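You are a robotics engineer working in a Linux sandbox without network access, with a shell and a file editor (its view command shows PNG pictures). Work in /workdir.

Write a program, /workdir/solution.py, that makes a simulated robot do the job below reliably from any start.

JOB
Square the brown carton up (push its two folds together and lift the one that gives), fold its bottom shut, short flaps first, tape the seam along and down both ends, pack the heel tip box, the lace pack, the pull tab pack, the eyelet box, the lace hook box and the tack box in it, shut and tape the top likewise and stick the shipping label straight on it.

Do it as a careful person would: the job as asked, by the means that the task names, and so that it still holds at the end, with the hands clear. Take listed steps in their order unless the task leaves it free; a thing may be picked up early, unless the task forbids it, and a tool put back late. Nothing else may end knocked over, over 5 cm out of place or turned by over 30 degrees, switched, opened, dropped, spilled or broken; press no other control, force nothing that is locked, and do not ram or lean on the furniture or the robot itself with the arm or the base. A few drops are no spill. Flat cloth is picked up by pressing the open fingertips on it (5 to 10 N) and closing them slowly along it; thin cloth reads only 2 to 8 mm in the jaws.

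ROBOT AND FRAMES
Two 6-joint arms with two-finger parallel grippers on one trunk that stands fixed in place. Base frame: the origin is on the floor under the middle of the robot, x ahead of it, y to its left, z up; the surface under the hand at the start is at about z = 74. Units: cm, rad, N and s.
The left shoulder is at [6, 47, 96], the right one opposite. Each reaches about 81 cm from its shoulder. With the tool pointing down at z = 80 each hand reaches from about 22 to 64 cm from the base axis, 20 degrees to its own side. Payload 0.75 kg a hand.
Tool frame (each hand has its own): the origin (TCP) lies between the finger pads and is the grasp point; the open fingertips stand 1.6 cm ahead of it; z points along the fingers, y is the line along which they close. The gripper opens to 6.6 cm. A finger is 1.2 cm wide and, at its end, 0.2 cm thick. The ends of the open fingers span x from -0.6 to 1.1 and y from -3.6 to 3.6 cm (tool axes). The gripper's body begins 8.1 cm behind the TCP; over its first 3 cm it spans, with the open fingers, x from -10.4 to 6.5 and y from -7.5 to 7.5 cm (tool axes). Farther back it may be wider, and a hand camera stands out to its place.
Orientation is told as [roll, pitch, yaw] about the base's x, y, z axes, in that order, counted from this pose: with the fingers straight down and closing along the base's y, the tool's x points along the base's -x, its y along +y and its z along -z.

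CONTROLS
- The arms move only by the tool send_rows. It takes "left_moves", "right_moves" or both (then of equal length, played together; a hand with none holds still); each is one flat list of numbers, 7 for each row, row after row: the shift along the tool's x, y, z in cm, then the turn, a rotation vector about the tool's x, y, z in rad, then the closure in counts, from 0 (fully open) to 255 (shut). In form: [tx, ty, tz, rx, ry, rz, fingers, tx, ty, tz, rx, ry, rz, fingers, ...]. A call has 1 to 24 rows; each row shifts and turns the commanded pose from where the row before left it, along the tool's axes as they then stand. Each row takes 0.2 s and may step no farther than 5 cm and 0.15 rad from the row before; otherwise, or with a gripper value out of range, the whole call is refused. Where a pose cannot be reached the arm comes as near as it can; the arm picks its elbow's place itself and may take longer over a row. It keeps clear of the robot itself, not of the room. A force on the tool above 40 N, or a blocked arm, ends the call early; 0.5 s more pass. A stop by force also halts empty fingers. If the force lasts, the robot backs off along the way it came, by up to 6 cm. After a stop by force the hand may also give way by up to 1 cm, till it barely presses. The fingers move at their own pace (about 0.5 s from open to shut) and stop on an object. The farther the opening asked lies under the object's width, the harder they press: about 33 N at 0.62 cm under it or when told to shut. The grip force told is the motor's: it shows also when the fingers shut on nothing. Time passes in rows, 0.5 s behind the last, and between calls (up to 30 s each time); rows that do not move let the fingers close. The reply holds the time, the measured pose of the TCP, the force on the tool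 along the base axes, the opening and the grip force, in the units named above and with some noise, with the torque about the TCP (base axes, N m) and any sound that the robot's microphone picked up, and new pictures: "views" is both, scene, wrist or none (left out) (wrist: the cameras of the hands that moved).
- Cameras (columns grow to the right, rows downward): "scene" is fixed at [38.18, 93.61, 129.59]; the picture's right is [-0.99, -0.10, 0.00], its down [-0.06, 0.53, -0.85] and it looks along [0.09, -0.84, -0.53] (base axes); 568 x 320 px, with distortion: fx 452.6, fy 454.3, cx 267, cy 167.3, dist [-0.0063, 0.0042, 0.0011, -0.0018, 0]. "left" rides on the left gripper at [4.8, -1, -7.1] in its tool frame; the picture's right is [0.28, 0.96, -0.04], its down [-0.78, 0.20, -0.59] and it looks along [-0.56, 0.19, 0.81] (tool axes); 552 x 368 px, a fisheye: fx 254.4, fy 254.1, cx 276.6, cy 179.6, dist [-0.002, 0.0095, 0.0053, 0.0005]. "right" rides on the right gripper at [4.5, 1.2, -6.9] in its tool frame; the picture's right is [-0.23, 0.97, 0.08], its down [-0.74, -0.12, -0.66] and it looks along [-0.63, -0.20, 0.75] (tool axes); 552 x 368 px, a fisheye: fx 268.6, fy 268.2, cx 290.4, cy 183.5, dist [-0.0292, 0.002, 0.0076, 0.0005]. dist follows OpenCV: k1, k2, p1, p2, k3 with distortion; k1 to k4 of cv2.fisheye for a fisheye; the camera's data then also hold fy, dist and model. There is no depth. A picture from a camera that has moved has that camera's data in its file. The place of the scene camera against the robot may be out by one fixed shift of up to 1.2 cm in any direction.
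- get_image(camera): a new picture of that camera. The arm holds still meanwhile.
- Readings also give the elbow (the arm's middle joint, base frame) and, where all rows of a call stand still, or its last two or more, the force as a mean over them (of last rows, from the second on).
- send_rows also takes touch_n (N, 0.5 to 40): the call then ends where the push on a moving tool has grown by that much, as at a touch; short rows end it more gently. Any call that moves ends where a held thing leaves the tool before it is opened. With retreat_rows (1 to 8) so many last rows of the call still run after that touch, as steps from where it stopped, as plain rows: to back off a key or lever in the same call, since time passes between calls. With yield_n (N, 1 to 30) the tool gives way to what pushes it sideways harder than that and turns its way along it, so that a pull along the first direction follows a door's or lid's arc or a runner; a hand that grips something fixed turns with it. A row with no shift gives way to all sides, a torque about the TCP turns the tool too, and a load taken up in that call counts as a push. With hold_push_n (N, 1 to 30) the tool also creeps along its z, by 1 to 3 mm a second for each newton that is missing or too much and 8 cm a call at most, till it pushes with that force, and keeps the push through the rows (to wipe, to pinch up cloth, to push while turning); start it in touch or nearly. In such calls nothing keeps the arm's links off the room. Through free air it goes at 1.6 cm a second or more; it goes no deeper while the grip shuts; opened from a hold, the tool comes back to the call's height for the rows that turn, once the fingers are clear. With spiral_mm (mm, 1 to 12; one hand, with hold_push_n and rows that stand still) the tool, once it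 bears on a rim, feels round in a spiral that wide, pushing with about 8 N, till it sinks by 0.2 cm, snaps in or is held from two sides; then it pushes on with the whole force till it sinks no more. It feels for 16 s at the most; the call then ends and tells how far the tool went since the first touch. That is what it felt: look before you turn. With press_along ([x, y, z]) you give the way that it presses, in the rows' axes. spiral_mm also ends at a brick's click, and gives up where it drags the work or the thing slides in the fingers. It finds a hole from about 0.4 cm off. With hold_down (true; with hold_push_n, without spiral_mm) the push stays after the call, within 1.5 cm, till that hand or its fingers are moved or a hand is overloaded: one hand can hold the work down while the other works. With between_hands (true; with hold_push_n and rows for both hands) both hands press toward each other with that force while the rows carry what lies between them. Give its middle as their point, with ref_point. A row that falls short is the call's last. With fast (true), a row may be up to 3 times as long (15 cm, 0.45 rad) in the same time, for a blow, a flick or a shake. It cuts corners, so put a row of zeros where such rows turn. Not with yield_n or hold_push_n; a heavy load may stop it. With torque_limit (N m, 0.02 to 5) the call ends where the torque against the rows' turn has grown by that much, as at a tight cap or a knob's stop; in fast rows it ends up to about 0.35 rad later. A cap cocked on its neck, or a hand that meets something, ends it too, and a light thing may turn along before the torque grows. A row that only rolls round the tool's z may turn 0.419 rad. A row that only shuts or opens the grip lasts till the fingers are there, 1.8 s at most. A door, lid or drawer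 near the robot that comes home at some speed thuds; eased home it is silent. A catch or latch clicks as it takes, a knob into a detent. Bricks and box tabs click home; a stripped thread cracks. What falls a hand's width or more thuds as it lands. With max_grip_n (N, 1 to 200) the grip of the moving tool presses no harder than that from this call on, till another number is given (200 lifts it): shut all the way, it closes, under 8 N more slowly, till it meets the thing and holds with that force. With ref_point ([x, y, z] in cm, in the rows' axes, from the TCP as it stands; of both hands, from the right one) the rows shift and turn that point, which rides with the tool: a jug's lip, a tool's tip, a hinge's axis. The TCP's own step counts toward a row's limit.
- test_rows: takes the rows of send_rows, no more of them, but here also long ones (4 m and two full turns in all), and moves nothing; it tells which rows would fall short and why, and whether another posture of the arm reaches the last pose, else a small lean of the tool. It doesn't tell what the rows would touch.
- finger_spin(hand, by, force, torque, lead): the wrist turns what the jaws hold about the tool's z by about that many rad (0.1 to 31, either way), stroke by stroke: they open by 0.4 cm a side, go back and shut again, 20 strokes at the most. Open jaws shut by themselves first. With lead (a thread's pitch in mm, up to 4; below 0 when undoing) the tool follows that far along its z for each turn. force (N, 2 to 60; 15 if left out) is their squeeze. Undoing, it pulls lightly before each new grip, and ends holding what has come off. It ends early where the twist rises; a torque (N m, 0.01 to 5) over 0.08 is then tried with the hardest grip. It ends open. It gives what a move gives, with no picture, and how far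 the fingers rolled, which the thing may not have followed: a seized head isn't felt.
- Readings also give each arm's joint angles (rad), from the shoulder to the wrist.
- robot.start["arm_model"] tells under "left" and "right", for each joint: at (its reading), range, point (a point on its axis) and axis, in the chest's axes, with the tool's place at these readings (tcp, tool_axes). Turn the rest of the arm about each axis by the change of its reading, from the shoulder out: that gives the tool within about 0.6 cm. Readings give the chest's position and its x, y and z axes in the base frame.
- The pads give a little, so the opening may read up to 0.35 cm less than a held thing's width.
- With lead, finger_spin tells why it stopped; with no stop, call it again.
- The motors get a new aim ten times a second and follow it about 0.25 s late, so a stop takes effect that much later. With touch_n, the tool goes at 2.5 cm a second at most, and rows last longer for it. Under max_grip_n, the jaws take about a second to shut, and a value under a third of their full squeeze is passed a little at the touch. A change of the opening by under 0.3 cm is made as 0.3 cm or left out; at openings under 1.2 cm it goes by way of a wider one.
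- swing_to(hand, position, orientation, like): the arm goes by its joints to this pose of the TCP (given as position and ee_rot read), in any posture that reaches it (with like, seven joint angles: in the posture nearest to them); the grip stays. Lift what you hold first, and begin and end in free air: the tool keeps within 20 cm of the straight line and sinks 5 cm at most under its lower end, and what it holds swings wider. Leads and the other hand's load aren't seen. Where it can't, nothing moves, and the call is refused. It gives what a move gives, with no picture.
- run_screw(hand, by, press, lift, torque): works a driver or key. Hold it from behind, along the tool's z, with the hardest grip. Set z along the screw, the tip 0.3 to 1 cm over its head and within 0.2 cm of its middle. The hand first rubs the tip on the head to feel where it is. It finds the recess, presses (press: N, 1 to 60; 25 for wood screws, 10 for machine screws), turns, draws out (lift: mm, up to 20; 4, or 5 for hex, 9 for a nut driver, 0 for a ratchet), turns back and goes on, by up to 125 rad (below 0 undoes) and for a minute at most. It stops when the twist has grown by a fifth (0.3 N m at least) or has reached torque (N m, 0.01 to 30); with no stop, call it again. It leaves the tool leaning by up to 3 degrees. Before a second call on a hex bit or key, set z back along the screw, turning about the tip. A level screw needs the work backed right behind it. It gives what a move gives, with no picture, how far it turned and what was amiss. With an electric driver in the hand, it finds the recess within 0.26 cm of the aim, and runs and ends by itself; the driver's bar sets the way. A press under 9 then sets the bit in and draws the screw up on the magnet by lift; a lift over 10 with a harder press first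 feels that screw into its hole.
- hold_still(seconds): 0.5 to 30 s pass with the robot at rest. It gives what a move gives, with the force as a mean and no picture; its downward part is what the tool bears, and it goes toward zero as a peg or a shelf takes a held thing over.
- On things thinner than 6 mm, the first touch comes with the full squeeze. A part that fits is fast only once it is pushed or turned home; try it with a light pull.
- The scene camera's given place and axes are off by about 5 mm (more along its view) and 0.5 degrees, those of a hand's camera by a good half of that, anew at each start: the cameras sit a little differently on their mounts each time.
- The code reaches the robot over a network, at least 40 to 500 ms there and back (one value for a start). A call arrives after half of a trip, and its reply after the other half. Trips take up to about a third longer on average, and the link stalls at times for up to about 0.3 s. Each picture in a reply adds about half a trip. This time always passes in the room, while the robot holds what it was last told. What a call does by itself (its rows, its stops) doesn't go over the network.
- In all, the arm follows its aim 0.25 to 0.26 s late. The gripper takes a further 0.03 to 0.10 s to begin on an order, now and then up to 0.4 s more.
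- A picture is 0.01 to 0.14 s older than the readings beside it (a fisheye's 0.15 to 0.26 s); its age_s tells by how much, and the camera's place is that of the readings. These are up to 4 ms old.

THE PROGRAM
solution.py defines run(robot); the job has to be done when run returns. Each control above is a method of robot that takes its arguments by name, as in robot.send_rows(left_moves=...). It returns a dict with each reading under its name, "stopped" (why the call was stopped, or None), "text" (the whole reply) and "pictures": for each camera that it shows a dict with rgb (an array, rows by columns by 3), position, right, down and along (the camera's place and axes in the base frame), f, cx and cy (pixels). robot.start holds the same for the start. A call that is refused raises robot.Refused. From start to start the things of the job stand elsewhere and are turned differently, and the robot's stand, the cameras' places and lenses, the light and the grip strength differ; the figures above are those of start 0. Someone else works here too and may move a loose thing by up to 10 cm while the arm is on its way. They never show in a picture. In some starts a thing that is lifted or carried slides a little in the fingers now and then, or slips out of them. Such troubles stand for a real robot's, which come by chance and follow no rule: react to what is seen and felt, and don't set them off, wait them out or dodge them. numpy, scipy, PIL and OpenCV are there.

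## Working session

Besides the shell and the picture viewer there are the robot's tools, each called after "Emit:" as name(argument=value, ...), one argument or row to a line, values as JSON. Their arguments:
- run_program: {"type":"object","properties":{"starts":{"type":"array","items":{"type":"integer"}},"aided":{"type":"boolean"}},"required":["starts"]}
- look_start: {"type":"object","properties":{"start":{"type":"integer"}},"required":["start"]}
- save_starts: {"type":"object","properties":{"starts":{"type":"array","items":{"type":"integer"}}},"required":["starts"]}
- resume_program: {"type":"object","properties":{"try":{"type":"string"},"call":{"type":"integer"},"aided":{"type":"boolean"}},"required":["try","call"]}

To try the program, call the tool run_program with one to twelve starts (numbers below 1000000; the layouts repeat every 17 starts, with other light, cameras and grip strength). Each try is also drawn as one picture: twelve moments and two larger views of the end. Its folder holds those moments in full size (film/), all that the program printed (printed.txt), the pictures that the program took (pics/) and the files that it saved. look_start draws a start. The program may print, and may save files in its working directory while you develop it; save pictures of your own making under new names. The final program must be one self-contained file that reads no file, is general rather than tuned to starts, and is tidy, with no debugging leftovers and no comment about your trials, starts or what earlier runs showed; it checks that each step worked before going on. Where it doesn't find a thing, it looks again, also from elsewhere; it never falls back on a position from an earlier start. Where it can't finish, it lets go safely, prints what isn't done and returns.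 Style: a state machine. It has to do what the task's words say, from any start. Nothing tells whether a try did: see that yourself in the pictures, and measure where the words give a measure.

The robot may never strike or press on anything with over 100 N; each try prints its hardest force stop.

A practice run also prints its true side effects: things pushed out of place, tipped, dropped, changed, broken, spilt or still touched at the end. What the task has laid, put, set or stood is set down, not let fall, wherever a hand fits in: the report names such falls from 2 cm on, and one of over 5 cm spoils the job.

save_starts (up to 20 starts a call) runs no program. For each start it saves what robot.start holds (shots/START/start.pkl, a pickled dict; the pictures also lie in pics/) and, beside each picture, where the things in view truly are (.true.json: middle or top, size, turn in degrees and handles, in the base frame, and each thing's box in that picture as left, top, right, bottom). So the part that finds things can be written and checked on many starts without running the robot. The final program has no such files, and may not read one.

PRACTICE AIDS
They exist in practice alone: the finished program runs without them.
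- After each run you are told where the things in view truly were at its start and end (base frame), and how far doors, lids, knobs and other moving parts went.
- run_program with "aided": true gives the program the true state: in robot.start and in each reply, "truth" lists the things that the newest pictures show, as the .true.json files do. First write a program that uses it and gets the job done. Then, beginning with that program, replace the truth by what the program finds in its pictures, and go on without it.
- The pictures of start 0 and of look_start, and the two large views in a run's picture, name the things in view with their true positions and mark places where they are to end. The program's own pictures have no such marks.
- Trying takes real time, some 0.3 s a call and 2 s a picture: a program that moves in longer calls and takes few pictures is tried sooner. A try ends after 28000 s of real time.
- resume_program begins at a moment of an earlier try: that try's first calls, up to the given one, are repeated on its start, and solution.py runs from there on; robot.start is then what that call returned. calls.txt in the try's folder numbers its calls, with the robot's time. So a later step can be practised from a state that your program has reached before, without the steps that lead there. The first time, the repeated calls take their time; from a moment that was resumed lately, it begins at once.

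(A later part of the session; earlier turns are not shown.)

```bash
cd /workdir && cat src/c_motion.py src/d_plan.py
```

```text
TIP = 1.6
OPEN, SHUT = 0, 255


def tips(point, R, x=0.0, y=0.0):
    """Tool pose that puts the fingertips, or a spot beside them, at this point."""
    return Pose(np.asarray(point, float) - R @ (x, y, TIP), R)


def gap(width):
    """Closure that gives this opening."""
    return float(np.clip(255 * (1 - width / 6.6), 0, 255))


class Setback(Exception):
    """A step did not go as it should."""


class Arm:
    """One arm: where it truly is, where it is meant to be, and what it has been told."""
    FRICTION = vec(2.7, 10.0, 4.5, 3.2, 5.0, 3.8) / 1000
    BINDING = vec(0, 1.5, 0.7, 0, 0, 0) / 1000
    SAG = vec(0, 3.25, 1.7, 13, 8, 8) / 1000
    LINK_RADII = (4.2, 4.0, 3.5, 3.5, 3.0, 3.0, 4.5, 4.5, 3.5, 3.5)

    def __init__(self, side, start):
        self.side = side
        self.link = Linkage(side, np.add(start["chest position"], start["arm_model"][side]["point"][1]))
        self.offsets = np.zeros(6)
        self.grip = OPEN
        self.barred = []
        self.carry()
        self.read(start)
        self.rebase()

    def carry(self, balls=np.zeros((0, 4)), mass=(0, (0, 0, 0)), up=None):
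        """Note what the hand holds: its shape, its mass and middle, and the side of it that has to stay up."""
        self.load, self.mass, self.load_up = balls, mass, up

    def read(self, reply):
        self.reading = joints_read(reply, self.side)
        self.force = np.array(reply[self.side + "_contact_force"], float)
        self.torque = np.array(reply[self.side + "_ft_torque"], float)
        self.width = reply[self.side + "_width"]

    @property
    def q(self):
        return self.reading + self.offsets

    @property
    def pose(self):
        return self.link.frames(self.q)[2]

    @property
    def goal(self):
        return self.link.frames(self.goal_q)[2]

    def rebase(self):
        self.goal_q = self.q
        self.drift, self.trim = np.zeros(6), np.zeros(6)
        self.told = self.order(self.q, self.drift)

    def lead(self, q, drift):
        """How far the soft joints have to be asked beyond q to come to rest there."""
        weight = self.link.weight(q, self.mass)
        return (self.FRICTION + self.BINDING * np.abs(weight)) * drift - self.SAG * weight

    def order(self, q, drift):
        return self.link.frames(q - self.offsets + self.lead(q, drift) + self.trim)[2]

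    def balls(self, q, width=None, loaded=True):
        """Middles and radii of the balls of hand, load and links, for each of the postures."""
        elbow, wrist, R = self.link.sweep(np.asarray(q))
        own = np.vstack([hand_balls(self.side, self.width if width is None else width), self.load[:None if loaded else 0], (-0.7, 0, -16, 3.8)])
        hand = wrist[..., None, :] + (own[:, :3] + (0, 0, Linkage.HAND)) @ np.swapaxes(R, -1, -2)
        links = [wrist + (elbow - wrist) * s for s in np.linspace(0, 1, 7)]
        links += [elbow + (self.link.shoulder - elbow) * s for s in (0.2, 0.4, 0.6)]
        return np.concatenate([hand, np.stack(links, -2)], -2), np.r_[own[:, 3], self.LINK_RADII]

    def leg(self, q0, target, n):
        """Joint angles of n steps to a pose (in a straight line) or to a posture."""
        if isinstance(target, Pose):
            start, steps = self.link.frames(q0)[2], [q0]
            for i in range(n):
                steps.append(self.link.nearest(start.toward(target, (i + 1) / n), steps[-1]))
            return steps[1:]
        return [q0 + (target - q0) * (i + 1) / n for i in range(n)]

    def leg_rows(self, q0, target, pace):
        steps = [q0] + self.leg(q0, target, 8)
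        poses = [self.link.frames(q)[2] for q in steps]
        length = sum(norm(b.p - a.p) for a, b in zip(poses, poses[1:]))
        angle = sum(norm(turn_of(a.R.T @ b.R)) for a, b in zip(poses, poses[1:]))
        joints = np.abs(np.diff(steps, axis=0)).sum(0).max()
        return max(1, math.ceil(max(length / pace, angle / min(0.125, 0.05 + 0.04 * pace), joints / 0.25) - 1e-3))


class Body:
    """Both arms and the calls that move them."""
    OUT_OF_REACH = "a pose is out of reach"

    def __init__(self, robot):
        self.robot = robot
        self.arms = {side: Arm(side, robot.start) for side in SIDES}
        self.left, self.right = self.arms["left"], self.arms["right"]
        self.reply, self.heard, self.halt = robot.start, "", None

    def take(self, reply):
        self.reply = reply
        for arm in self.arms.values():
            arm.read(reply)

    def move(self, ways, pace=2.0, **options):
        """Play a list of stages for each arm: a pose, a posture or None (stay), alone or paired with a closure."""
        tracks = {arm: [(arm.goal_q, arm.drift, arm.grip, arm.told)] for arm in ways}
        for i in range(max(map(len, ways.values()))):
            stages = {}
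            for arm, way in ways.items():
                q, _, grip, _ = tracks[arm][-1]
                stage = way[i] if i < len(way) else None
                target, grip = stage if isinstance(stage, tuple) else (stage, grip)
                stages[arm] = q, q if target is None else target, grip
            n = max(arm.leg_rows(q, target, pace) for arm, (q, target, _) in stages.items())
            for arm, (q0, target, grip) in stages.items():
                for q in arm.leg(q0, target, n):
                    before, drift = tracks[arm][-1][:2]
                    drift = np.clip(drift + (q - before) / 0.003, -1, 1)
                    tracks[arm].append((q, drift, grip, arm.order(q, drift)))
        return self.play(tracks, options, 2 * (pace <= 2 or any(arm.link.span(row[0]) > 54 for arm in ways for row in tracks[arm])))

    def play(self, tracks, options, again):
        """Send the tracks as rows. The joints' friction can trip the force limit, so after such a stop they may be taken up again."""
        rows = []
        for i in range(1, len(next(iter(tracks.values())))):
            steps = [track[i - 1][3].inv() * track[i][3] for track in tracks.values()]
            n = 1 + int(max(max(norm(s.p) / 4.9, norm(turn_of(s.R)) / 0.148) for s in steps))
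            rows += [{arm: track[i][:3] + (track[i - 1][3].toward(track[i][3], (j + 1) / n),) for arm, track in tracks.items()}
                     for j in range(n)]
        size = math.ceil(len(rows) / math.ceil(len(rows) / 24))
        for first in range(0, len(rows), size):
            moves = {arm.side + "_moves": [] for arm in tracks}
            for row in rows[first:first + size]:
                for arm, state in row.items():
                    step = arm.told.inv() * state[3]
                    arm.goal_q, arm.drift, arm.grip, arm.told = state
                    moves[arm.side + "_moves"] += [float(v) for v in (*step.p, *turn_of(step.R), arm.grip)]
            self.take(self.robot.send_rows(**moves, **options))
            text = self.reply["text"]
            self.heard += text + "\n"
            self.halt = self.reply["stopped"] or ("out of reach" in text and self.OUT_OF_REACH)
            if self.halt:
                row = re.search(r"stopped in row (\d+)", text)
                for arm in tracks:
                    arm.barred += [arm.q] * (arm.side + " hand out of reach" in text)
                    self.anchor(arm)
                if not (again and row and "force" in self.halt):
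                    return False
                rest = rows[first + max(int(row[1]) - 2, 0):]
                return self.play({arm: [(None, None, None, arm.told)] + [row[arm] for row in rest] for arm in tracks}, options, again - 1)
        return True

    def anchor(self, arm):
        """Rows are relative: tell the arm its own pose once, so that the commanded pose is known."""
        arm.rebase()
        angles = Rotation.from_matrix(arm.told.R @ FINGERS_DOWN).as_euler("xyz")
        try:
            self.take(self.robot.swing_to(hand=arm.side, position=arm.told.p.tolist(), orientation=angles.tolist(),
                                          like=self.reply[arm.side + "_joint angles"]))
        except self.robot.Refused as e:
            print("   anchor refused", e)

    def settle(self, arm, within=0.15):
        """Correct what is left between the goal and the true pose, unless the hand is blocked. Tells whether it is free."""
        for _ in range(3):
            if within < norm(arm.goal.p - arm.pose.p) < 1.15:
                error = arm.goal_q - arm.q
                told = arm.link.nearest(arm.told, arm.reading) + arm.offsets
                back = (error * arm.drift < 0) & (np.abs(error) > 0.002)
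                arm.drift = np.where(back, np.sign(error), arm.drift)
                arm.trim = np.where(back, arm.trim, told + error * (np.abs(error) > 0.001) - arm.goal_q - arm.lead(arm.goal_q, arm.drift))
                self.move({arm: [None]})
        return norm(arm.goal.p - arm.pose.p) < 1.0


FRAME = [(Pose((-10, 0, 63.3)), (30, 62, 20)), (Pose((6, 47, 88)), (8.8, 8, 10)), (Pose((6, -47, 88)), (8.8, 8, 10))]


def ball_gaps(a, ra, b, rb):
    """Least gap between two sets of balls."""
    d = (a ** 2).sum(-1)[..., None] + (b ** 2).sum(-1)[..., None, :] - 2 * a @ np.swapaxes(b, -1, -2)
    return (np.sqrt(np.maximum(d, 0)) - ra[:, None] - rb).min((-1, -2))


class Space:
    """What one arm has to keep clear of: things, the work (which its finger ends and load may touch) and the other arm."""
    LEVER = vec(55, 55, 45, 22, 24, 12)

    def __init__(self, arm, things, work=(), other=None, width=None):
        self.arm, self.other, self.width = arm, other, width
        self.things, self.work = Boxes(list(things) + FRAME), Boxes(work)

    def clearance(self, q):
        c, r = self.arm.balls(q, self.width)
        links = len(Arm.LINK_RADII)
        free = (self.things.distance(c[..., :-1, :]) - r[:-1]).min(-1)
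        body = np.r_[FINGER_ENDS:len(r) - links - 1 - len(self.arm.load), len(r) - links - 1:len(r)]
        free = np.minimum(free, (self.work.distance(c[..., body, :]) - r[body]).min(-1))
        free = np.minimum(free, ball_gaps(c[..., :-links - 1, :], r[:-links - 1], c[..., 2 - links:, :], r[2 - links:]))
        if self.other is not None:
            free = np.minimum(free, ball_gaps(c, r, *self.other) - 0.5)
        if self.arm.load_up is not None:
            free = np.minimum(free, 12 + 40 * (self.arm.link.sweep(q)[2] @ self.arm.load_up)[..., 2])
        return free

    def rate(self, ways, bias=0.0, margin=2.0):
        """Cost of each way (equally long lists of poses) in its better posture, and the joint angles along it."""
        link = self.arm.link
        q = link.solve(np.array([[a.p for a in way] for way in ways]), np.array([[a.R for a in way] for way in ways]))
        q = np.unwrap(q, axis=2)
        slack = link.slack(q - self.arm.offsets).min(-1)
        bend = np.abs(q[..., 4]).min(-1)
        jump = np.abs(np.diff(q[..., 3], axis=2, prepend=q[..., :1, 3])).max(-1)
        cost = bias + 30 * np.maximum(0.25 - slack, 0) ** 2 + 15 * np.maximum(0.5 - bend, 0) ** 2
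        cost = cost + 0.03 * np.abs(q[:, :, 0] - self.arm.goal_q).sum(-1) + 0.1 * (q[:, :, 0, 4] < 0)
        cost += (np.maximum(link.span(q).max(-1) + 4 * self.arm.mass[0] - 54.5, 0) / 2.4) ** 2
        cost += sum(8 * (np.abs(q - barred).max(-1).min(-1) < 0.15) for barred in self.arm.barred)
        cost[(slack < 0.03) | (bend < 0.17) | (jump > 1.3)] = np.inf
        usable = np.isfinite(cost)
        if usable.any():
            free = self.clearance(q[usable]).min(-1)
            cost[usable] += 4 * (np.maximum(margin - free, 0) / margin) ** 2 + 20 * np.maximum(-free, 0)
        best, each = cost.argmin(0), np.arange(len(ways))
        return cost[best, each], q[best, each]

    def route(self, start, end, margin=2.0):
        """Postures that lead from start to end through free air."""
        ends = self.clearance(np.array([start, end]))
        span = lambda a, b: np.linalg.norm((a - b) * self.LEVER, axis=-1)

        def reached(a, b):
            line = np.linspace(a, b, int(span(a, b) / 1.2) + 2)
            need = np.minimum(ends[0] + 0.04 * span(line, start), ends[1] + 0.04 * span(line, end)) - 0.15
            blocked = np.flatnonzero(self.clearance(line) < np.minimum(need, margin))
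            return (line[max(blocked[0] - 2, 0)], False) if len(blocked) else (b, True)

        def branch(tree, i):
            return [] if i < 0 else branch(tree, tree[1][i]) + [tree[0][i]]

        def grow(tree, toward):
            i = int(span(np.array(tree[0]), toward).argmin())
            q, whole = reached(tree[0][i], toward)
            tree[0].append(q)
            tree[1].append(i)
            return q, whole

        if reached(start, end)[1]:
            return [end]
        chance = np.random.default_rng(0)
        low = np.maximum(Linkage.LOW + 0.2, (-0.9, -1.2, 0.95, -3, -1.6, -3))
        high = np.minimum(Linkage.HIGH - 0.2, (1.7, 1.0, 2.7, 3, 1.9, 3))
        trees, found = (([start], [-1]), ([end], [-1])), []
        for n in range(900):
            spread = vec(0.4, 0.4, 0.4, 0.6, 0.6, 0.8) * min(0.5 + n / 60, 2.5)
            toward = start + (end - start) * chance.uniform(0, 1) + spread * (chance.normal(size=6) - (0, 0.7, 0.2, 0, 0, 0))
            if grow(trees[1 - n % 2], grow(trees[n % 2], np.clip(toward, low, high))[0])[1]:
                path = branch(trees[0], len(trees[0][0]) - 1) + branch(trees[1], len(trees[1][0]) - 1)[-2::-1]
                found.append(self.shorten(path, lambda a, b: reached(a, b)[1]))
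            if len(found) >= 4 or (found and n > 100):
                return min(found, key=lambda path: span(np.array(path[1:]), np.array(path[:-1])).sum())[1:]
        raise Setback("the %s arm finds no free way" % self.arm.side)

    @staticmethod
    def shorten(path, open_between):
        for _ in range(3):
            i = 1
            while i < len(path) - 1:
                if open_between(path[i - 1], path[i + 1]):
                    del path[i]
                    continue
                nearer = 0.7 * path[i] + 0.15 * (path[i - 1] + path[i + 1])
                if open_between(path[i - 1], nearer) and open_between(nearer, path[i + 1]):
                    path[i] = nearer
                i += 1
        return path


class Plan:
    """A way (a list of poses) for one hand or for each of the two, with the joint angles along it and what it costs."""

    def __init__(self, cost, ways, angles, choice=0, width=6.6):
        self.cost, self.ways, self.angles, self.choice, self.width = cost, ways, angles, choice, width

    def __lt__(self, other):
        return self.cost < other.cost

    def join(self, other, width):
        """This plan played together with one for the other hand."""
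        angles = {**self.angles, **other.angles}
        apart = ball_gaps(*(part for arm, q in angles.items() for part in arm.balls(q, width))).min()
        crowding = max(2.5 - apart, 0) ** 2 + 20 * max(0.5 - apart, 0)
        return Plan(self.cost + other.cost + crowding, {**self.ways, **other.ways}, angles, self.choice, width)
```

```bash
cd /workdir && cat src/e_see.py
```

```text
# Tints: red and blue against green, and how far they may stray in strength and in hue.
CARDBOARD, PAPER, GREY = (0.16, -0.28, 0.17, 0.11), (0.01, -0.02, 0.16, 0.12), (-0.02, -0.03, 0.13, 0.1)
PALE, TAPE, ROLL = (0.03, -0.04, 0.2, 0.17), (0.33, -0.57, 0.22, 0.14), (0.35, -0.64, 0.27, 0.17)
VIVID = RED, WARM, YELLOW, GREEN, BLUE, PURPLE = ((0.72, -0.09, 0.36, 0.2), (0.54, -0.35, 0.28, 0.55), (0.04, -0.68, 0.36, 0.13),
                                                  (-0.46, -0.32, 0.32, 0.14), (-0.4, 0.36, 0.36, 0.16), (0.2, 0.43, 0.3, 0.14))
ITEMS = {"heel tip box": ((7.08, 5.06, 3.54), YELLOW), "lace pack": ((8.59, 4.03, 2.52), GREEN),
         "pull tab pack": ((7.58, 4.03, 2.23), PURPLE), "eyelet box": ((6.08, 4.56, 3.03), BLUE),
         "lace hook box": ((5.56, 4.56, 3.03), PAPER), "tack box": ((5.56, 4.05, 2.83), RED)}
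WORDS = {"lace hook box": "HOOKS"}


class Eye:
    """What is known of one camera beyond its data: how it truly sits, and its colour cast."""

    def __init__(self, arm=None):
        self.arm = arm
        self.mount = np.zeros(6)
        self.cast = np.zeros(2, np.float32)


class View(Camera):
    """A picture as the program uses it: with the posture it was taken in and what of the robot is in it."""
    COARSE = 4

    def __init__(self, data, eye, arms):
        super().__init__(data)
        self.eye, self.given = eye, self.pose
        if eye.arm:
            self.reading = eye.arm.reading
            self.given = eye.arm.link.frames(self.reading)[2].inv() * self.pose
        self.place()
        self.colour = cv2.GaussianBlur(self.rgb.astype(np.float32), (0, 0), 0.7)
        self.coarse = np.mgrid[:self.h:self.COARSE, :self.w:self.COARSE][::-1].transpose(1, 2, 0)
        self.cover = self.robot_depth(arms)

    def place(self):
        arm, mount = self.eye.arm, self.eye.mount
        self.pose = Pose(self.given.p + mount[:3], turn(mount[3:]) @ self.given.R)
        if arm:
            self.pose = arm.link.frames(self.reading + arm.offsets)[2] * self.pose

    def robot_depth(self, arms):
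        """How far the camera sees, on a coarse grid, before it meets the robot or the rim of its lens."""
        rays = self.rays(self.coarse.reshape(-1, 2))
        depth = np.minimum(Boxes(FRAME).depths(self.pose.p, rays).min(0), 999)
        for arm in arms:
            middles, radii = arm.balls(arm.q, loaded=False)
            away = np.linalg.norm(middles - self.pose.p, axis=1)
            along = rays @ (middles - self.pose.p).T
            hit = (along > 0) & (away ** 2 - along ** 2 < (radii + 0.008 * away) ** 2) & (away > radii + 1.5)
            depth = np.minimum(depth, np.where(hit, along - radii, 999).min(1))
        depth = depth.reshape(self.coarse.shape[:2]) * (cv2.blur(self.colour.max(2), (9, 9))[::self.COARSE, ::self.COARSE] > 9)
        return cv2.erode(depth.astype(np.float32), np.ones((3, 3)))

    def depths(self, boxes):
        return boxes.depths(self.pose.p, self.rays(self.coarse.reshape(-1, 2))).min(0).reshape(self.cover.shape)

    def hide(self, boxes):
        """Leave out what lies behind a thing."""
        self.cover = np.minimum(self.cover, self.depths(boxes) + 1.5)

    def shows(self, points, pixels=None):
        """Which of the points are in the picture and not behind the robot."""
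        pixels = self.project(points) if pixels is None else pixels
        cell = np.clip((pixels / self.COARSE + 0.5).astype(int), 0, np.subtract(self.cover.shape[::-1], 1))
        line = points - self.pose.p
        away = np.linalg.norm(line, axis=-1)
        inside = (pixels > 1).all(-1) & (pixels < (self.w - 2, self.h - 2)).all(-1) & (line @ self.pose.R[:, 2] > 0.3 * away)
        return inside & (self.cover[cell[..., 1], cell[..., 0]] > away)

    def hues(self, colours):
        """Red and blue against green, as logarithms, without the camera's cast."""
        logs = np.log(colours + 0.1 * colours.max(-1, keepdims=True) + 3)
        return logs[..., ::2] - logs[..., 1:2] - self.eye.cast

    def likeness(self, colours, tint):
        """How much each colour is like a tint, from 0 to 1."""
        red, blue, along, across = tint
        way, hues = unit((red, blue)), self.hues(colours)
        if tint in VIVID:
            hues = hues / np.maximum(hues @ way / math.hypot(red, blue), 1)[..., None]
        off = (hues - (red, blue)) @ np.array([way / along, way[::-1] * (1, -1) / across]).T
        like = 1 / (1 + (off ** 2).sum(-1) ** 2)
        return like * np.clip(colours.max(-1) / 60 - 2.9, 0, 1) if tint is PAPER else like

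    def edges(self, pixels, normals, outline, reach, tint):
        """Across each contour point, how far out the thing ends in the picture, and how plainly."""
        steps = np.arange(-reach - 3, reach + 3.1, 0.5)
        line = sample(self.colour, pixels[:, None] + normals[:, None] * steps[:, None])
        like = self.likeness(line, tint)
        change = np.linalg.norm(line[:, 8:-4] - line[:, 4:-8], axis=2) / (np.linalg.norm(line[:, 6:-6], axis=2) + 30)
        inner, outer = like[:, :-12], like[:, 12:]
        plain = np.sqrt(change) * inner * (1 - 0.8 * outer * outline[:, None] * (reach > 5 and tint is not GREY))
        at = (plain * (1 - 0.3 * (steps[6:-6] / reach) ** 2)).argmax(1)
        each = np.arange(len(at))
        near = line[each[:, None], at[:, None] + np.arange(13)]
        slope = np.maximum((np.diff(near, axis=1) * (near[:, -1:] - near[:, :1])).sum(2), 0) ** 2
        return steps[at + 6] + slope @ np.arange(-2.75, 3, 0.5) / (slope.sum(1) + 1e-9), plain[each, at]


class Fit:
    """Adjusts numbers until the contours of the boxes that they describe lie on the edges in the pictures."""
    PLAIN = 0.16

    def __init__(self, views, shape, start, spread, tint, spacing=0.8, slip=1.5):
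        self.views, self.shape, self.tint, self.spacing, self.slip = views, shape, tint, spacing, slip
        self.start, self.spread = np.array(start, float), np.array(spread, float)
        self.x = self.start.copy()
        self.shifts = np.zeros((len(views), 2))

    def marks(self, boxes, reach):
        """For each picture the contour points, their normals, the edge pixels found for them and how plain those are."""
        for view, shift in zip(self.views, self.shifts):
            index, local, pixels, normals, behind = boxes.contour(view, self.spacing)
            seen = view.shows(boxes.place(index, local), pixels) & (behind > (1.5 if reach < 6 else 99))
            index, local, pixels, normals = index[seen], local[seen], pixels[seen] + shift, normals[seen]
            out, plain = view.edges(pixels, normals, np.isinf(behind[seen]), reach, self.tint) if seen.any() else np.zeros((2, 0))
            yield index, local / boxes.half[index], normals, pixels + normals * out[:, None], plain

    def misses(self, x, marks):
        boxes = self.shape(x)
        return np.concatenate([((view.project(boxes.place(index, share * boxes.half[index])) - found) * normals).sum(1)
                               for view, (index, share, normals, found, _) in zip(self.views, marks)])

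    def support(self, flap):
        """How well the pictures bear out the contours, and the fluted free edge of one box that is a flap."""
        boxes = self.shape(self.x)
        marks = list(self.marks(boxes, 3))
        plain = np.concatenate([mark[4] for mark in marks])
        total = (np.minimum(plain / self.PLAIN / 2, 1) / (1 + (self.misses(self.x, marks) / 2) ** 4) - 0.75).sum()
        rim = boxes.parts[flap][0](boxes.half[flap] * np.linspace((-0.9, 0, 1), (0.9, 0, 1), 16))
        for view, shift in zip(self.views, self.shifts):
            pixels, sight = view.project(rim), rim - view.pose.p
            seen = view.shows(rim, pixels) & (boxes.depths(view.pose.p, unit(sight)).min(0) > np.linalg.norm(sight, axis=1) - 0.8)
            across = unit(pixels[-1] - pixels[0])[::-1] * (1, -1)
            line = sample(view.colour, (pixels + shift)[:, None] + across * np.arange(-3, 4)[:, None])
            contrast = np.linalg.norm(np.ptp(line, axis=1), axis=1) / (np.linalg.norm(line.mean(1), axis=1) + 30)
            total += (np.minimum(contrast * view.likeness(line, self.tint).max(1) / 0.15, 2) - 1)[seen].sum()
        return total

    def run(self, *reaches):
        n = len(self.x)
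        for reach in reaches:
            marks = list(self.marks(self.shape(self.x), reach))
            miss = self.misses(self.x, marks)
            plain = np.concatenate([mark[4] for mark in marks]) > self.PLAIN
            slopes = np.array([(self.misses(self.x + nudge, marks) - miss) * 100 for nudge in np.diag(self.spread) / 100]).T
            slopes = np.hstack([slopes, block_diag(*(mark[2] * self.slip for mark in marks))])
            was = np.r_[(self.x - self.start) / self.spread, 0 * self.shifts.ravel()]
            step, scale = np.r_[np.zeros(n), self.shifts.ravel() / self.slip], max(0.6, reach / 5)
            for _ in range(8):
                weighted = slopes.T * (plain / (scale ** 2 + (miss + slopes @ step) ** 2) / 4)
                step = np.linalg.solve(weighted @ slopes + np.eye(len(step)), -weighted @ miss - was)
            self.x = self.x + step[:n] * self.spread
            self.shifts = step[n:].reshape(-1, 2) * self.slip
            self.left = miss + slopes @ step
            self.points = len(miss)
            self.share = (plain & (np.abs(self.left) < 1.5)).sum() / (self.points + 10)
        self.shape(self.x)
        return self


def plan_grid(middle, span, cell, yaw=0.0):
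    """A square grid of level points round a middle, its rows along the yaw."""
    steps = np.arange(-round(span / cell), round(span / cell) + 1) * cell
    return Pose(middle, rz(yaw))(np.stack([*np.meshgrid(steps, steps), np.zeros((len(steps),) * 2)], -1))


def plan_view(views, grid, tint):
    """How much each point of a grid has a tint, as a mean over the pictures in which the nearer ones count more."""
    total, weight = 0, 0.02
    for view in views:
        pixels = view.project(grid)
        share = view.shows(grid, pixels) * (40 / np.linalg.norm(grid - view.pose.p, axis=-1)) ** 2
        total, weight = total + share * view.likeness(sample(view.colour, pixels), tint), weight + share
    return (total / weight).astype(np.float32)


def oblong(half, middle=(0, 0)):
    return lambda xy: (np.abs(xy - middle[:2]) - half[:2]).max(-1)


def matches(grid, yaws, size, *layers, count=1):
    """The best unlike poses, with scores, in which shapes are filled and their rims are not; a layer is (plan, shape, rim)."""
    cell = norm(grid[0, 1] - grid[0, 0])
    yaws = np.radians(yaws)
    scores = np.zeros((len(yaws), *grid.shape[:2]), np.float32)
    for score, yaw in zip(scores, yaws):
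        for plan, shape, rim in layers:
            out = shape(plan_grid((0, 0, 0), size, cell, -yaw)[..., :2])
            inside = np.clip(0.5 - out / cell, 0, 1)
            around = np.clip(0.5 - (out - rim) / cell, 0, 1) - inside
            score += cv2.filter2D(plan, -1, np.float32(inside / inside.sum() - around / around.sum()), borderType=cv2.BORDER_REPLICATE)
    found = []
    for _ in range(count):
        k, i, j = np.unravel_index(scores.argmax(), scores.shape)
        found.append((scores[k, i, j], Pose(grid[i, j], rz(yaws[k]))))
        alike = np.abs(wrap(yaws - yaws[k], len(yaws) * (yaws[1] - yaws[0]))) < 0.8
        scores[alike[:, None, None] & (np.linalg.norm(grid - grid[i, j], axis=2) < size / 2)] = -9
    return found


def locate(views, parts, tint, guesses, doubt, reaches=(12, 6, 3, 3), spacing=0.4):
    """The best fit of a level thing from scored guesses, with doubts in x, y, z, yaw and scale: how sure, pose, scale."""
    found = []
    for score, guess in guesses:
        place = lambda x: Pose(guess.p + x[:3], rz(x[3]) @ guess.R)
        shape = lambda x: Boxes((place(x) * Pose(part.p * x[4], part.R), np.multiply(half, x[4])) for part, half in parts)
        fit = Fit(views, shape, (0, 0, 0, 0, 1), doubt, tint, spacing, 0.8).run(*reaches)
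        found.append((fit.share + score / 2 - abs(fit.x[4] - 1), fit.share, place(fit.x), fit.x[4]))
    return max(found, key=lambda entry: entry[0])[1:]


def filled(plan, cells):
    return cv2.morphologyEx(plan, cv2.MORPH_CLOSE, np.ones((cells, cells)))


def find_flat_carton(views, table):
    grid = plan_grid((50, 5, table), 45, 1.0)
    plan = plan_view(views, grid, (*CARDBOARD[:2], 0.22, 0.18))
    score, pose = matches(grid, range(-180, 0, 4), 31, (plan, oblong(((LONG + SHORT) / 2, RIM[FRONT] + FLAP)), 4))[0]
    return score, vec(*pose(-SHORT / 2, 0, 0)[:2], yaw_of(pose), table)


def find_word(views, word, half, near, span):
    """A pale face with a dark word on it, on the level of a place and within a span of it: how sure, and its pose."""
    cell = half[0] / 28
    grid, spots = plan_grid(near, span + 4, cell), plan_grid((0, 0, 0), 36, 1)
    face = np.zeros((290, 290), np.uint8)
    face[66:224, 44:246] = 255
    ink = cv2.putText(np.zeros_like(face), word, (58, 134), cv2.FONT_HERSHEY_SIMPLEX, 1.63, 255, 5)
    ink = cv2.GaussianBlur(np.float32(cv2.line(ink, (84, 183), (206, 183), 42, 14)), (0, 0), 4)
    found = []
    for view in views:
        colours = sample(view.colour, view.project(grid))
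        ground = filled(colours, 13)
        pale = np.float32(view.likeness(ground, PALE) * view.shows(grid))
        dark = cv2.GaussianBlur(1 - (colours.mean(2) + 20) / (ground.mean(2) + 20), (0, 0), 0.7)
        squarely = 0.85 + 0.15 * unit(view.pose.p - grid)[..., 2]
        for yaw in np.radians(np.arange(0, 360, 5)):
            at = 145 + (spots @ rz(yaw))[..., :2] * (4, -4)
            weight = np.float32(sample(face, at)) / sample(face, at).sum()
            mark = sample(ink, at) - (sample(ink, at) * weight).sum()
            mean = lambda plan, kernel=1: cv2.filter2D(plan, -1, weight * kernel)
            score = mean(dark, mark) / np.sqrt((np.abs(mean(dark ** 2) - mean(dark) ** 2) + 1e-4) * (weight * mark ** 2).sum())
            score *= np.minimum(2 * mean(pale), 1) * squarely
            found.append((score.max(), Pose(grid.reshape(-1, 3)[score.argmax()], rz(yaw))))
    return max(found, key=lambda entry: entry[0])


def edge_tint(name):
    """The tint of an item in the shade too."""
    return PALE if ITEMS[name][1] is PAPER else ITEMS[name][1]


def find_item(views, name, half, near, span, size_doubt=0.015):
    """An item of these half sizes, on the level of a place and within a span of it; its pose is that of its lower face."""
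    top, parts, doubt = UP * 2 * half[2], [(Pose(UP * half[2]), half)], (0.5, 0.5, 0.25, 0.1, size_doubt)
    if name in WORDS and half[0] > half[1] > half[2]:
        match, pose = find_word(views, WORDS[name], half, near + top, span)
        return 2.5 * (match - 0.69) + locate(views, parts, PALE, [(0, pose.moved(-top))], doubt, (4, 3))[0] / 2, pose.moved(-top), 1.0
    grid = plan_grid(near + top, span + 5, 0.2)
    plan = plan_view(views, grid, ITEMS[name][1])
    face, words = (filled(plan, 5), oblong(half), 0.8), (1.5 * (filled(plan, 5) - plan), oblong(half * (0.75, 0.6, 1)), 0.8)
    guesses = [(score, pose.moved(-top)) for score, pose in matches(grid, range(0, 180, 6), 6, face, words, count=4)]
    return locate(views, parts, edge_tint(name), guesses, doubt)


def find_tumbled(views, name, half, near, span, size_doubt=0.015):
    """An item that may lie on another face than these half sizes say: how sure, its pose, and its half sizes as it lies."""
    sure, pose, scale = find_item(views, name, half, near, span, size_doubt)
    found = [(sure, pose, half * scale)]
    for sizes in np.sort(half)[np.array([[2, 1, 0], [2, 0, 1], [1, 0, 2]])]:
        if found[0][0] < 0.7 and sizes[2] != half[2]:
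            sure, pose, scale = find_item(views, name, sizes, near, span, size_doubt)
            found.append((sure - 0.1, pose, sizes * scale))
    return max(found, key=lambda entry: entry[0])


def find_gun(views, near, span):
    grid = plan_grid(near + UP * 5, span + 12, 0.4)
    handle = oblong(GUN_RED[0][1], GUN_RED[0][0].p - ROLL_AXLE)
    shape = lambda xy: np.minimum(np.linalg.norm(xy, axis=-1) - HUB, handle(xy))
    guesses = matches(grid, range(0, 360, 6), 21, (plan_view(views, grid, RED), shape, 1.5), count=2)
    return locate(views, GUN_RED, RED, [(score, pose * Pose(-ROLL_AXLE - UP * 2.1)) for score, pose in guesses], (1, 1, 0.3, 0.1, 0.001))


def tinted(views, parts, others, tint):
    """How much of what some boxes show in the pictures, beside and behind others, has a tint."""
    likes = []
    for view in views:
        shown = view.depths(Boxes(parts)) < np.minimum(view.depths(Boxes(others)), view.cover)
        likes += list(view.likeness(sample(view.colour, view.coarse), tint)[shown])
    return sum(likes) / (len(likes) + 40)


def find_fallen_gun(views, near, span):
    """The gun on its plate, its hub or an edge: the handle tells where it may lie, and the roll which way up."""
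    found = []
    for rest in np.radians(((0, 0), (-4, -179), (-23, -90), (47, -90), (-7, 90))):
        handle = gun_on(0, (0, 0, 0, *rest))(HANDLE)
        grid = plan_grid(near + UP * handle, span + 15, 0.4)
        guesses = matches(grid, range(0, 180, 6), 9, (plan_view(views, grid, RED), oblong((6 * math.cos(rest[0]), 1.3)), 1.5), count=2)
        for guess in (pose * Pose(R=rz(way)) * Pose(-handle) for _, pose in guesses for way in (0, math.pi)):
            fit = Fit(views, lambda x: Boxes(placed(gun_on(near[2], x), GUN_RED[:1] + GUN_TAPE)), (*guess.p[:2], yaw_of(guess), *rest),
                      (1.5, 1.5, 0.15, 0.06, 0.02), WARM, 0.5, 0.8).run(20, 12, 6, 3)
            gun = gun_on(near[2], fit.x)
            red, tape, plate = (placed(gun, parts) for parts in (GUN_RED, GUN_TAPE, GUN_PLATE))
            found.append((math.sqrt(3.2 * fit.share * tinted(views, red, tape + plate, RED) * tinted(views, tape, red + plate, ROLL)), gun, 1.0))
    best = max(found, key=lambda entry: entry[0])
    return find_gun(views, vec(*best[1](ROLL_AXLE)[:2], near[2]), 10) if best[1].R[2, 2] > 0.9 else best


def find_label(views, near, span):
    grid = plan_grid(near, span + 8, 0.3)
    guesses = matches(grid, range(-90, 90, 6), 9, (filled(plan_view(views, grid, PAPER), 7), oblong(LABEL), 1.2), count=3)
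    return locate(views, [(Pose(), LABEL)], PAPER, guesses, (1, 1, 0.3, 0.1, 0.005))


def find_leaflet(views, table, table_tint):
    grid = plan_grid((72, 5, table), 55, 1.0)
    plan = plan_view(views, grid, GREY) - plan_view(views, grid, table_tint)
    guesses = matches(grid, range(-60, 60, 4), 26, (plan / 2, oblong((3, LEAFLET[0][1][1]), vec(3, 0)), 3), count=3)
    return locate(views, LEAFLET, GREY, guesses, (2, 2, 0.2, 0.1, 0.02), (20, 10, 5, 3), 1.5)


def find_board(views, table):
    grid = plan_grid((52, 25, table + BOARD[2] * 2), 45, 0.7)
    load = sum(plan_view(views, grid + UP * 2, ITEMS[name][1]) for name in ("heel tip box", "pull tab pack"))
    guesses = matches(grid, range(0, 180, 6), 20, (filled(plan_view(views, grid, GREY), 11), oblong(BOARD), 2.5), (6 * load, oblong(BOARD), 2.5), count=4)
    return locate(views, [(Pose(-BOARD * UP), BOARD)], GREY, guesses, (1.5, 1.5, 0.2, 0.1, 0.04), (20, 10, 5, 3), 1.0)


def find_table_top(views, carton, table):
    """The tint of the table round the flat carton, and the outline of what has that tint."""
    middle = vec(*carton.middle()[:2], table)
    grid = plan_grid(middle, 70, 1.0)
    ring = grid[np.abs(carton.boxes().distance(grid) - 3) < 1.5][None]
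    tint = (*np.median(np.vstack([view.hues(sample(view.colour, view.project(ring)))[view.shows(ring)] for view in views]), 0), 0.2, 0.1)
    top = cv2.morphologyEx(plan_view(views, grid, tint), cv2.MORPH_OPEN, np.ones((4, 4))) > 0.5
    return tint, cv2.convexHull(np.float32(grid[top][:, :2]))


def calibrate(views, eyes, guess):
    """Find the joints' offsets and the cameras' true places and casts from pictures of the flat carton."""
    def shape(x):
        for eye, numbers in zip(eyes, x[4:].reshape(-1, 12)):
            eye.mount = numbers[:6]
            if eye.arm:
                eye.arm.offsets = numbers[6:]
        for view in views:
            view.place()
        return carton_boxes(lying(*x[:4]), FLAT)

    card = plan_grid(Carton(lying(*guess), FLAT).middle(), 9, 1.0)
    spread = [3, 3, 0.1, 1]
    for eye in eyes:
        hues = np.vstack([view.hues(sample(view.colour, view.project(card)))[view.shows(card)] for view in views if view.eye is eye])
        if len(hues) > 50:
            eye.cast = eye.cast + np.median(hues, 0) - CARDBOARD[:2]
        spread += [*np.repeat((0.25, 0.005) if eye.arm else (0.8, 0.01), 3), 0.03, 0.015, 0.015, 0.05, 0.04, 0.05]
    return Fit(views, shape, np.r_[guess, np.zeros(12 * len(eyes))], spread, CARDBOARD, 1.0, 0.5).run(45, 30, 15, 6, 3, 3)


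def carton_shifts(views, expected):
    """By how much a carton may have been moved and turned, going by the room that all the pictures leave for it."""
    site = Pose(expected.middle(), rz(yaw_of(expected.pose)))
    half, guesses = site.inv()(expected.boxes().corners()).max((0, 1)), [(0, site)]
    for grid in (plan_grid(site(0, 0, z), 50, 1.0) for z in (0, 0.9 * half[2])):
        plan = np.prod([plan_view([view], grid, CARDBOARD) + ~view.shows(grid) / 4 for view in views], 0) ** (1.5 / len(views))
        guesses += matches(grid, range(0, 180, 6), 30, (np.float32(plan), oblong(half), 4), count=2)
    return [(*(pose.p - site.p)[:2], wrap(yaw_of(pose) + more - yaw_of(site), math.pi)) for _, pose in guesses for more in (-0.25, 0.25)]


def fit_carton(views, expected, taped, shift=(0, 0, 0)):
    """The fit of a carton that is about as expected, and that carton; taped are the ends that are known to be shut."""
    def carton(x):
        seen = Carton(expected.pose, x[3], expected.folds).at(*x[:3])
        seen.upper_folds()[:] = x[4:]
        return seen

    loose = expected.stands() and expected.upper_end() not in taped
    spread = [4, 4, 0.3, 0.02 if taped or expected.is_flat() else 0.25] + [0.3 if loose else 0.02] * 4
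    start = np.r_[expected.site() + shift, expected.corner, expected.upper_folds()]
    fit = Fit(views, lambda x: carton(x).boxes(), start, spread, CARDBOARD, 0.8, 1.0).run(50, 35, 20, 10, 6)
    folds = np.radians(np.arange(-32, 108, 4))
    for i, flap in enumerate(expected.upper_parts() if loose else (), 4):
        support = []
        for fit.x[i] in folds:
            support.append(fit.support(flap) - min(((fit.x[i] - start[i]) / 0.2) ** 2, 6))
        fit.x[i] = fit.start[i] = folds[np.argmax(support)]
    return fit.run(5, 3, 3), carton(fit.x)
```

```bash
cd /workdir && cat src/f_work.py
```

```text
class Worker(Body):
    """The arms in the room: what stands where, and planned moves among it."""

    def __init__(self, robot):
        super().__init__(robot)
        self.table = 74.0
        self.outline = None
        self.carton = None
        self.things = {}
        self.setbacks = 0

    @property
    def limit(self):
        """The highest cost of a plan that is carried out; after setbacks a tighter one will do."""
        return 14 + 4 * self.setbacks

    @staticmethod
    def check(holds, complaint):
        if not holds:
            raise Setback(complaint)

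    def other(self, arm):
        return self.right if arm is self.left else self.left

    def space(self, arm, touch=(), without=(), width=None, other=None, extra=()):
        """The room for one arm, with the other one in a posture; the parts of the carton go by their numbers."""
        groups = dict(self.things, extra=extra, table=[(Pose((60, 0, self.table - 10)), (60, 90, 10))])
        groups.update({k: [part] for k, part in enumerate(self.carton.boxes().parts if self.carton else ())})
        named = lambda name, names: name in names or (isinstance(name, int) and "carton" in names)
        parts = lambda touched: [part for name, group in groups.items() for part in group
                                 if not named(name, without) and named(name, touch) == touched]
        return Space(arm, parts(False), parts(True), None if other is None else self.other(arm).balls(other), width)

    def rated(self, arm, ways, bias=0.0, margin=2.0, **room):
        cost, q = self.space(arm, **room).rate(ways, np.asarray(bias), margin)
        return [Plan(cost[i], {arm: way}, {arm: q[i]}, i, room.get("width")) for i, way in enumerate(ways)]

    def plan(self, arm, ways, bias=0.0, **room):
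        """The best of these ways for one hand."""
        return min(self.rated(arm, ways, bias, **room))

    def plan_both(self, ways, bias=0.0, arms=None, **room):
        """The best of these ways for both hands, each a list of pairs of poses."""
        first, second = (self.rated(arm, [[pair[i] for pair in way] for way in ways], np.divide(bias, 2), **room)
                         for i, arm in enumerate(arms or self.arms.values()))
        return self.best_together(zip(first, second), room["width"])

    def plan_each(self, ways, **room):
        """The best way for each hand out of its own, such that the two keep apart."""
        return self.best_together(itertools.product(*(sorted(self.rated(arm, own, **room))[:20] for arm, own in ways.items())), room["width"])

    @staticmethod
    def best_together(pairs, width):
        best = Plan(math.inf, {}, {})
        for first, second in sorted(pairs, key=lambda pair: pair[0].cost + pair[1].cost):
            if first.cost + second.cost < best.cost:
                best = min(best, first.join(second, width))
        return best

    def begin(self, plan, *grips, pace=4.0):
        """Bring the hands to where a plan begins, and a hand that has no part in it out of the way."""
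        if plan.cost > self.limit:
            raise Setback("the hands have no room to work")
        for arm, q in plan.angles.items():
            idle = self.other(arm)
            if idle not in plan.angles and ball_gaps(*arm.balls(q), *idle.balls(idle.goal_q)).min() < 5:
                self.park(idle)
        self.travel({arm: q[0] for arm, q in plan.angles.items()}, *grips, pace=pace)

    def follow(self, plan, first, last=None, **options):
        self.go({arm: way[first:last] for arm, way in plan.ways.items()}, **options)

    def press(self, pushes, force, give):
        """Move each hand on in its direction till it bears with this force, or its arm gives by so much."""
        for _ in range(6):
            steps = {arm: min((force + arm.force @ way) / 25, give + (arm.pose.p - arm.goal.p) @ way) for arm, way in pushes.items()}
            if max(steps.values()) > 0.12:
                self.go({arm: [arm.goal.moved(step * pushes[arm])] for arm, step in steps.items() if step > 0.12})
        print("   pressed", [(round(-arm.force @ way), round((arm.goal.p - arm.pose.p) @ way, 1)) for arm, way in pushes.items()])

    @staticmethod
    def pressed_on(plan, here, last):
        """The ways of a plan from here on, as far off it as pressing has brought the hands."""
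        return {arm: [pose.moved(arm.goal.p - way[here].p) for pose in way[here:last]] for arm, way in plan.ways.items()}

    def go(self, ways, **options):
        if not self.move(ways, **options):
            raise Setback(self.halt)

    def wait(self, seconds):
        self.take(self.robot.hold_still(seconds=seconds))

    def set_grip(self, arms, grip, **options):
        self.go({arm: [(None, grip), None, None] for arm in arms}, **options)

    def travel(self, goals, *grips, pace=4.0):
        """Bring arms to their postures through free air, and set their fingers on the way."""
        grips = dict(zip(goals, itertools.cycle(grips or [arm.grip for arm in goals])))

        def route(arm, other):
            space = self.space(arm, width=max(arm.width, 6.6 * (1 - grips[arm] / 255)), other=other)
            return [arm.goal_q] + space.route(arm.goal_q, goals[arm])

        def swept(arm, path):
            middles, radii = arm.balls(np.vstack([np.linspace(a, b, 8) for a, b in zip(path, path[1:])]), 6.6)
            return middles[:, ::2].reshape(-1, 3), np.tile(radii[::2], len(middles))

        def arrives(paths, again=2):
            for arm in paths:
                arm.trim = np.zeros(6)
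            ways = {arm: [(stage, grips[arm]) for q in path[1:] for stage in (q, None)] for arm, path in paths.items()}
            self.check(self.move(ways, pace=pace) or self.halt == self.OUT_OF_REACH, self.halt)
            for arm in paths:
                if np.abs(arm.q - goals[arm]).max() > 0.15 or norm(arm.pose.p - arm.link.frames(goals[arm])[2].p) > 1:
                    print("   astray", arm.side, arm.q - goals[arm])
                    self.anchor(arm)
                    self.check(again, "the %s arm does not get through" % arm.side)
                    arrives({arm: route(arm, self.other(arm).goal_q)}, again - 1)

        room = lambda arm: ball_gaps(*arm.balls(goals[arm]), *self.other(arm).balls(self.other(arm).goal_q))
        order = sorted(goals, key=room, reverse=True)
        if len(goals) == 2:
            paths = {arm: route(arm, None) for arm in goals}
            if ball_gaps(*swept(self.left, paths[self.left]), *swept(self.right, paths[self.right])) > 5:
                return arrives(paths)
            if room(order[0]) < 2:
                self.park(order[1])
        for arm in order:
            arrives({arm: route(arm, self.other(arm).goal_q)})

    def park(self, *arms):
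        self.travel({arm: arm.link.postures(Pose(arm.link.shoulder * (1, 0.9, 1) + (30, 0, 8), aim(0, 90)))[0] for arm in arms})


class Watcher(Worker):
    """Looking: where to look from, and what the pictures tell of the room."""

    def __init__(self, robot):
        super().__init__(robot)
        self.eyes = {"left": Eye(self.left), "right": Eye(self.right), "scene": Eye()}
        self.taped = set()
        self.doubts = []

    def pictures(self, *names):
        return [View(self.robot.get_image(camera=name)["pictures"][name], self.eyes[name], self.arms.values()) for name in names]

    def glances(self, arm, target, away, dips=(25, 40, 55, 70, 85), other=None):
        """Postures in which the hand's camera has a free view of a place: their costs, angles and lines of sight."""
        s = arm.link.sign
        gaze, eye = axes(vec(-0.27, -0.13 * s, 0.95), x=vec(1, 0, 0)).T, vec(4.65, 1.1 * s, -7)
        lines = [aim(heading, dip) for dip in dips for heading in np.arange(0, 360, 22 / math.cos(rad(min(dip, 76))))]
        frames = [(line @ rz(roll), away * far) for line in lines for roll in np.arange(10) * math.pi / 5 for far in (0.85, 1, 1.25)]
        sight, far = np.array([R[:, 2] for R, _ in frames]), np.array([d for _, d in frames])
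        space = self.space(arm, width=6.6, other=self.other(arm).goal_q if other is None else other)
        cost, q = space.rate([[Pose(target - R[:, 2] * d - R @ gaze @ eye, R @ gaze)] for R, d in frames], 2 * np.abs(far / away - 1), 4.0)
        between = target - sight[:, None] * (far[:, None] * np.linspace(0.2, 1, 6))[..., None]
        cost += 3 * (ball_gaps(between, np.full(6, 3.0), *space.other) < 0)
        return cost, q[:, 0], sight

    def look(self, *wishes):
        """Pictures by the hands' cameras; a wish is (arm, place, about how far from it, about what line of sight)."""
        goals = {}
        for arm, target, away, sight in wishes:
            other = goals.get(self.other(arm), self.other(arm).goal_q * (len(wishes) == 1))
            cost, q, lines = self.glances(arm, np.asarray(target, float), away, other=other)
            cost += 8 * (1 - lines @ unit(sight)) + 0.15 * np.abs(q - arm.goal_q).sum(1)
            if cost.min() > 25:
                raise Setback("the %s hand finds no place to look from" % arm.side)
            goals[arm] = q[cost.argmin()]
        self.travel(goals, OPEN)
        return self.pictures(*(arm.side for arm in goals))

    def look_round(self, arm, target, count=8):
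        """Pictures of a place from postures that are as unlike as can be."""
        self.park(self.other(arm))
        cost, q, _ = self.glances(arm, target, 33, (40, 55, 70, 85))
        q, chosen, views = q[cost < max(2.0, np.sort(cost)[20])], [arm.goal_q], []
        for _ in range(count):
            chosen.append(q[np.min([np.linalg.norm((q - c) * (2, 2, 2, 1, 1.3, 0.6), axis=1) for c in chosen], 0).argmax()])
        del chosen[0]
        while chosen:
            self.travel({arm: chosen.pop(int(np.argmin([np.abs(c - arm.goal_q).sum() for c in chosen])))})
            views += self.pictures(arm.side)
        return views

    def search(self, name, arm, place, away, finder, views=()):
        """Find a thing in the pictures at hand, or else in new ones of a place and from round about it. Gives its pose and size."""
        views = list(views)
        for spot in [None] * bool(views) + [vec(x, y, 0) for x, y in ((0, 0), (-1, -1), (1, 1), (-1, 1), (1, -1))]:
            if spot is not None:
                views += self.look((arm, place + 7 * spot, away * (1 + norm(spot) / 6), 0.3 * spot - UP))
            for view in views:
                view.hide(self.carton.boxes())
            sure, pose, scale = finder(views)
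            print("   search", name, sure, pose.p)
            if sure > 0.45:
                return pose, scale
        raise Setback("the %s is not to be found" % name)

    def confirm(self, name, arm, pose, parts, tint):
        """Make sure that a thing has not been moved while the hand was on its way to it. Gives how far off it is seen."""
        sure, seen, _ = locate(self.pictures(arm.side), parts, tint, [(0, pose)], (0.5, 0.5, 0.08, 0.1, 0.02))
        off = (seen(parts[0][0].p) - pose(parts[0][0].p)) * (1, 1, 0)
        print("   confirm", name, sure, seen.p - pose.p, yaw_of(seen) - yaw_of(pose))
        self.check(sure > 0.25 - 0.07 * self.setbacks and norm(off) < 0.9 + 0.2 * self.setbacks, "the %s is no longer where it was" % name)
        return off * (sure > 0.65)

    def see_carton(self, views=()):
        """Find the carton anew, about as it is believed to be or else as it may have been left. Gives the pictures."""
        views, expected = list(views), dict.fromkeys([self.carton] + self.doubts)
        for swing in (0, 35):
            if swing or not views:
                views += self.look(*((arm, self.carton.middle(), 36 + swing / 5, aim(arm.link.sign * (45 + swing), 50 + swing / 2)[:, 2])
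                                     for arm in self.arms.values() if not len(arm.load))) + self.pictures("scene")
            shifts = carton_shifts(views, self.carton) if swing else [(0, 0, 0)]
            fit, carton, _ = max(((*fit_carton(views, carton, self.taped, shift), carton is not self.carton) for shift in shifts for carton in expected),
                                 key=lambda found: found[0].share - 0.12 * found[2])
            print("   carton share %.2f" % fit.share)
            if fit.share > (0.56 if swing else 0.62):
                self.carton, self.doubts = carton, [carton]
                return views
        raise Setback("the carton is not to be made out")

    def confirm_carton(self):
        """Make sure that the carton has not been moved while the hands were on their way."""
        for names in (["scene"], SIDES):
            fit = Fit(self.pictures(*names), lambda x: self.carton.at(*x).boxes(), self.carton.site(), (0.2, 0.2, 0.02), CARDBOARD, slip=0.7)
            print("   confirm carton", fit.run(5, 3).share, fit.points)
            if fit.share > 0.45:
                return
        raise Setback("the carton is no longer where it was")
```

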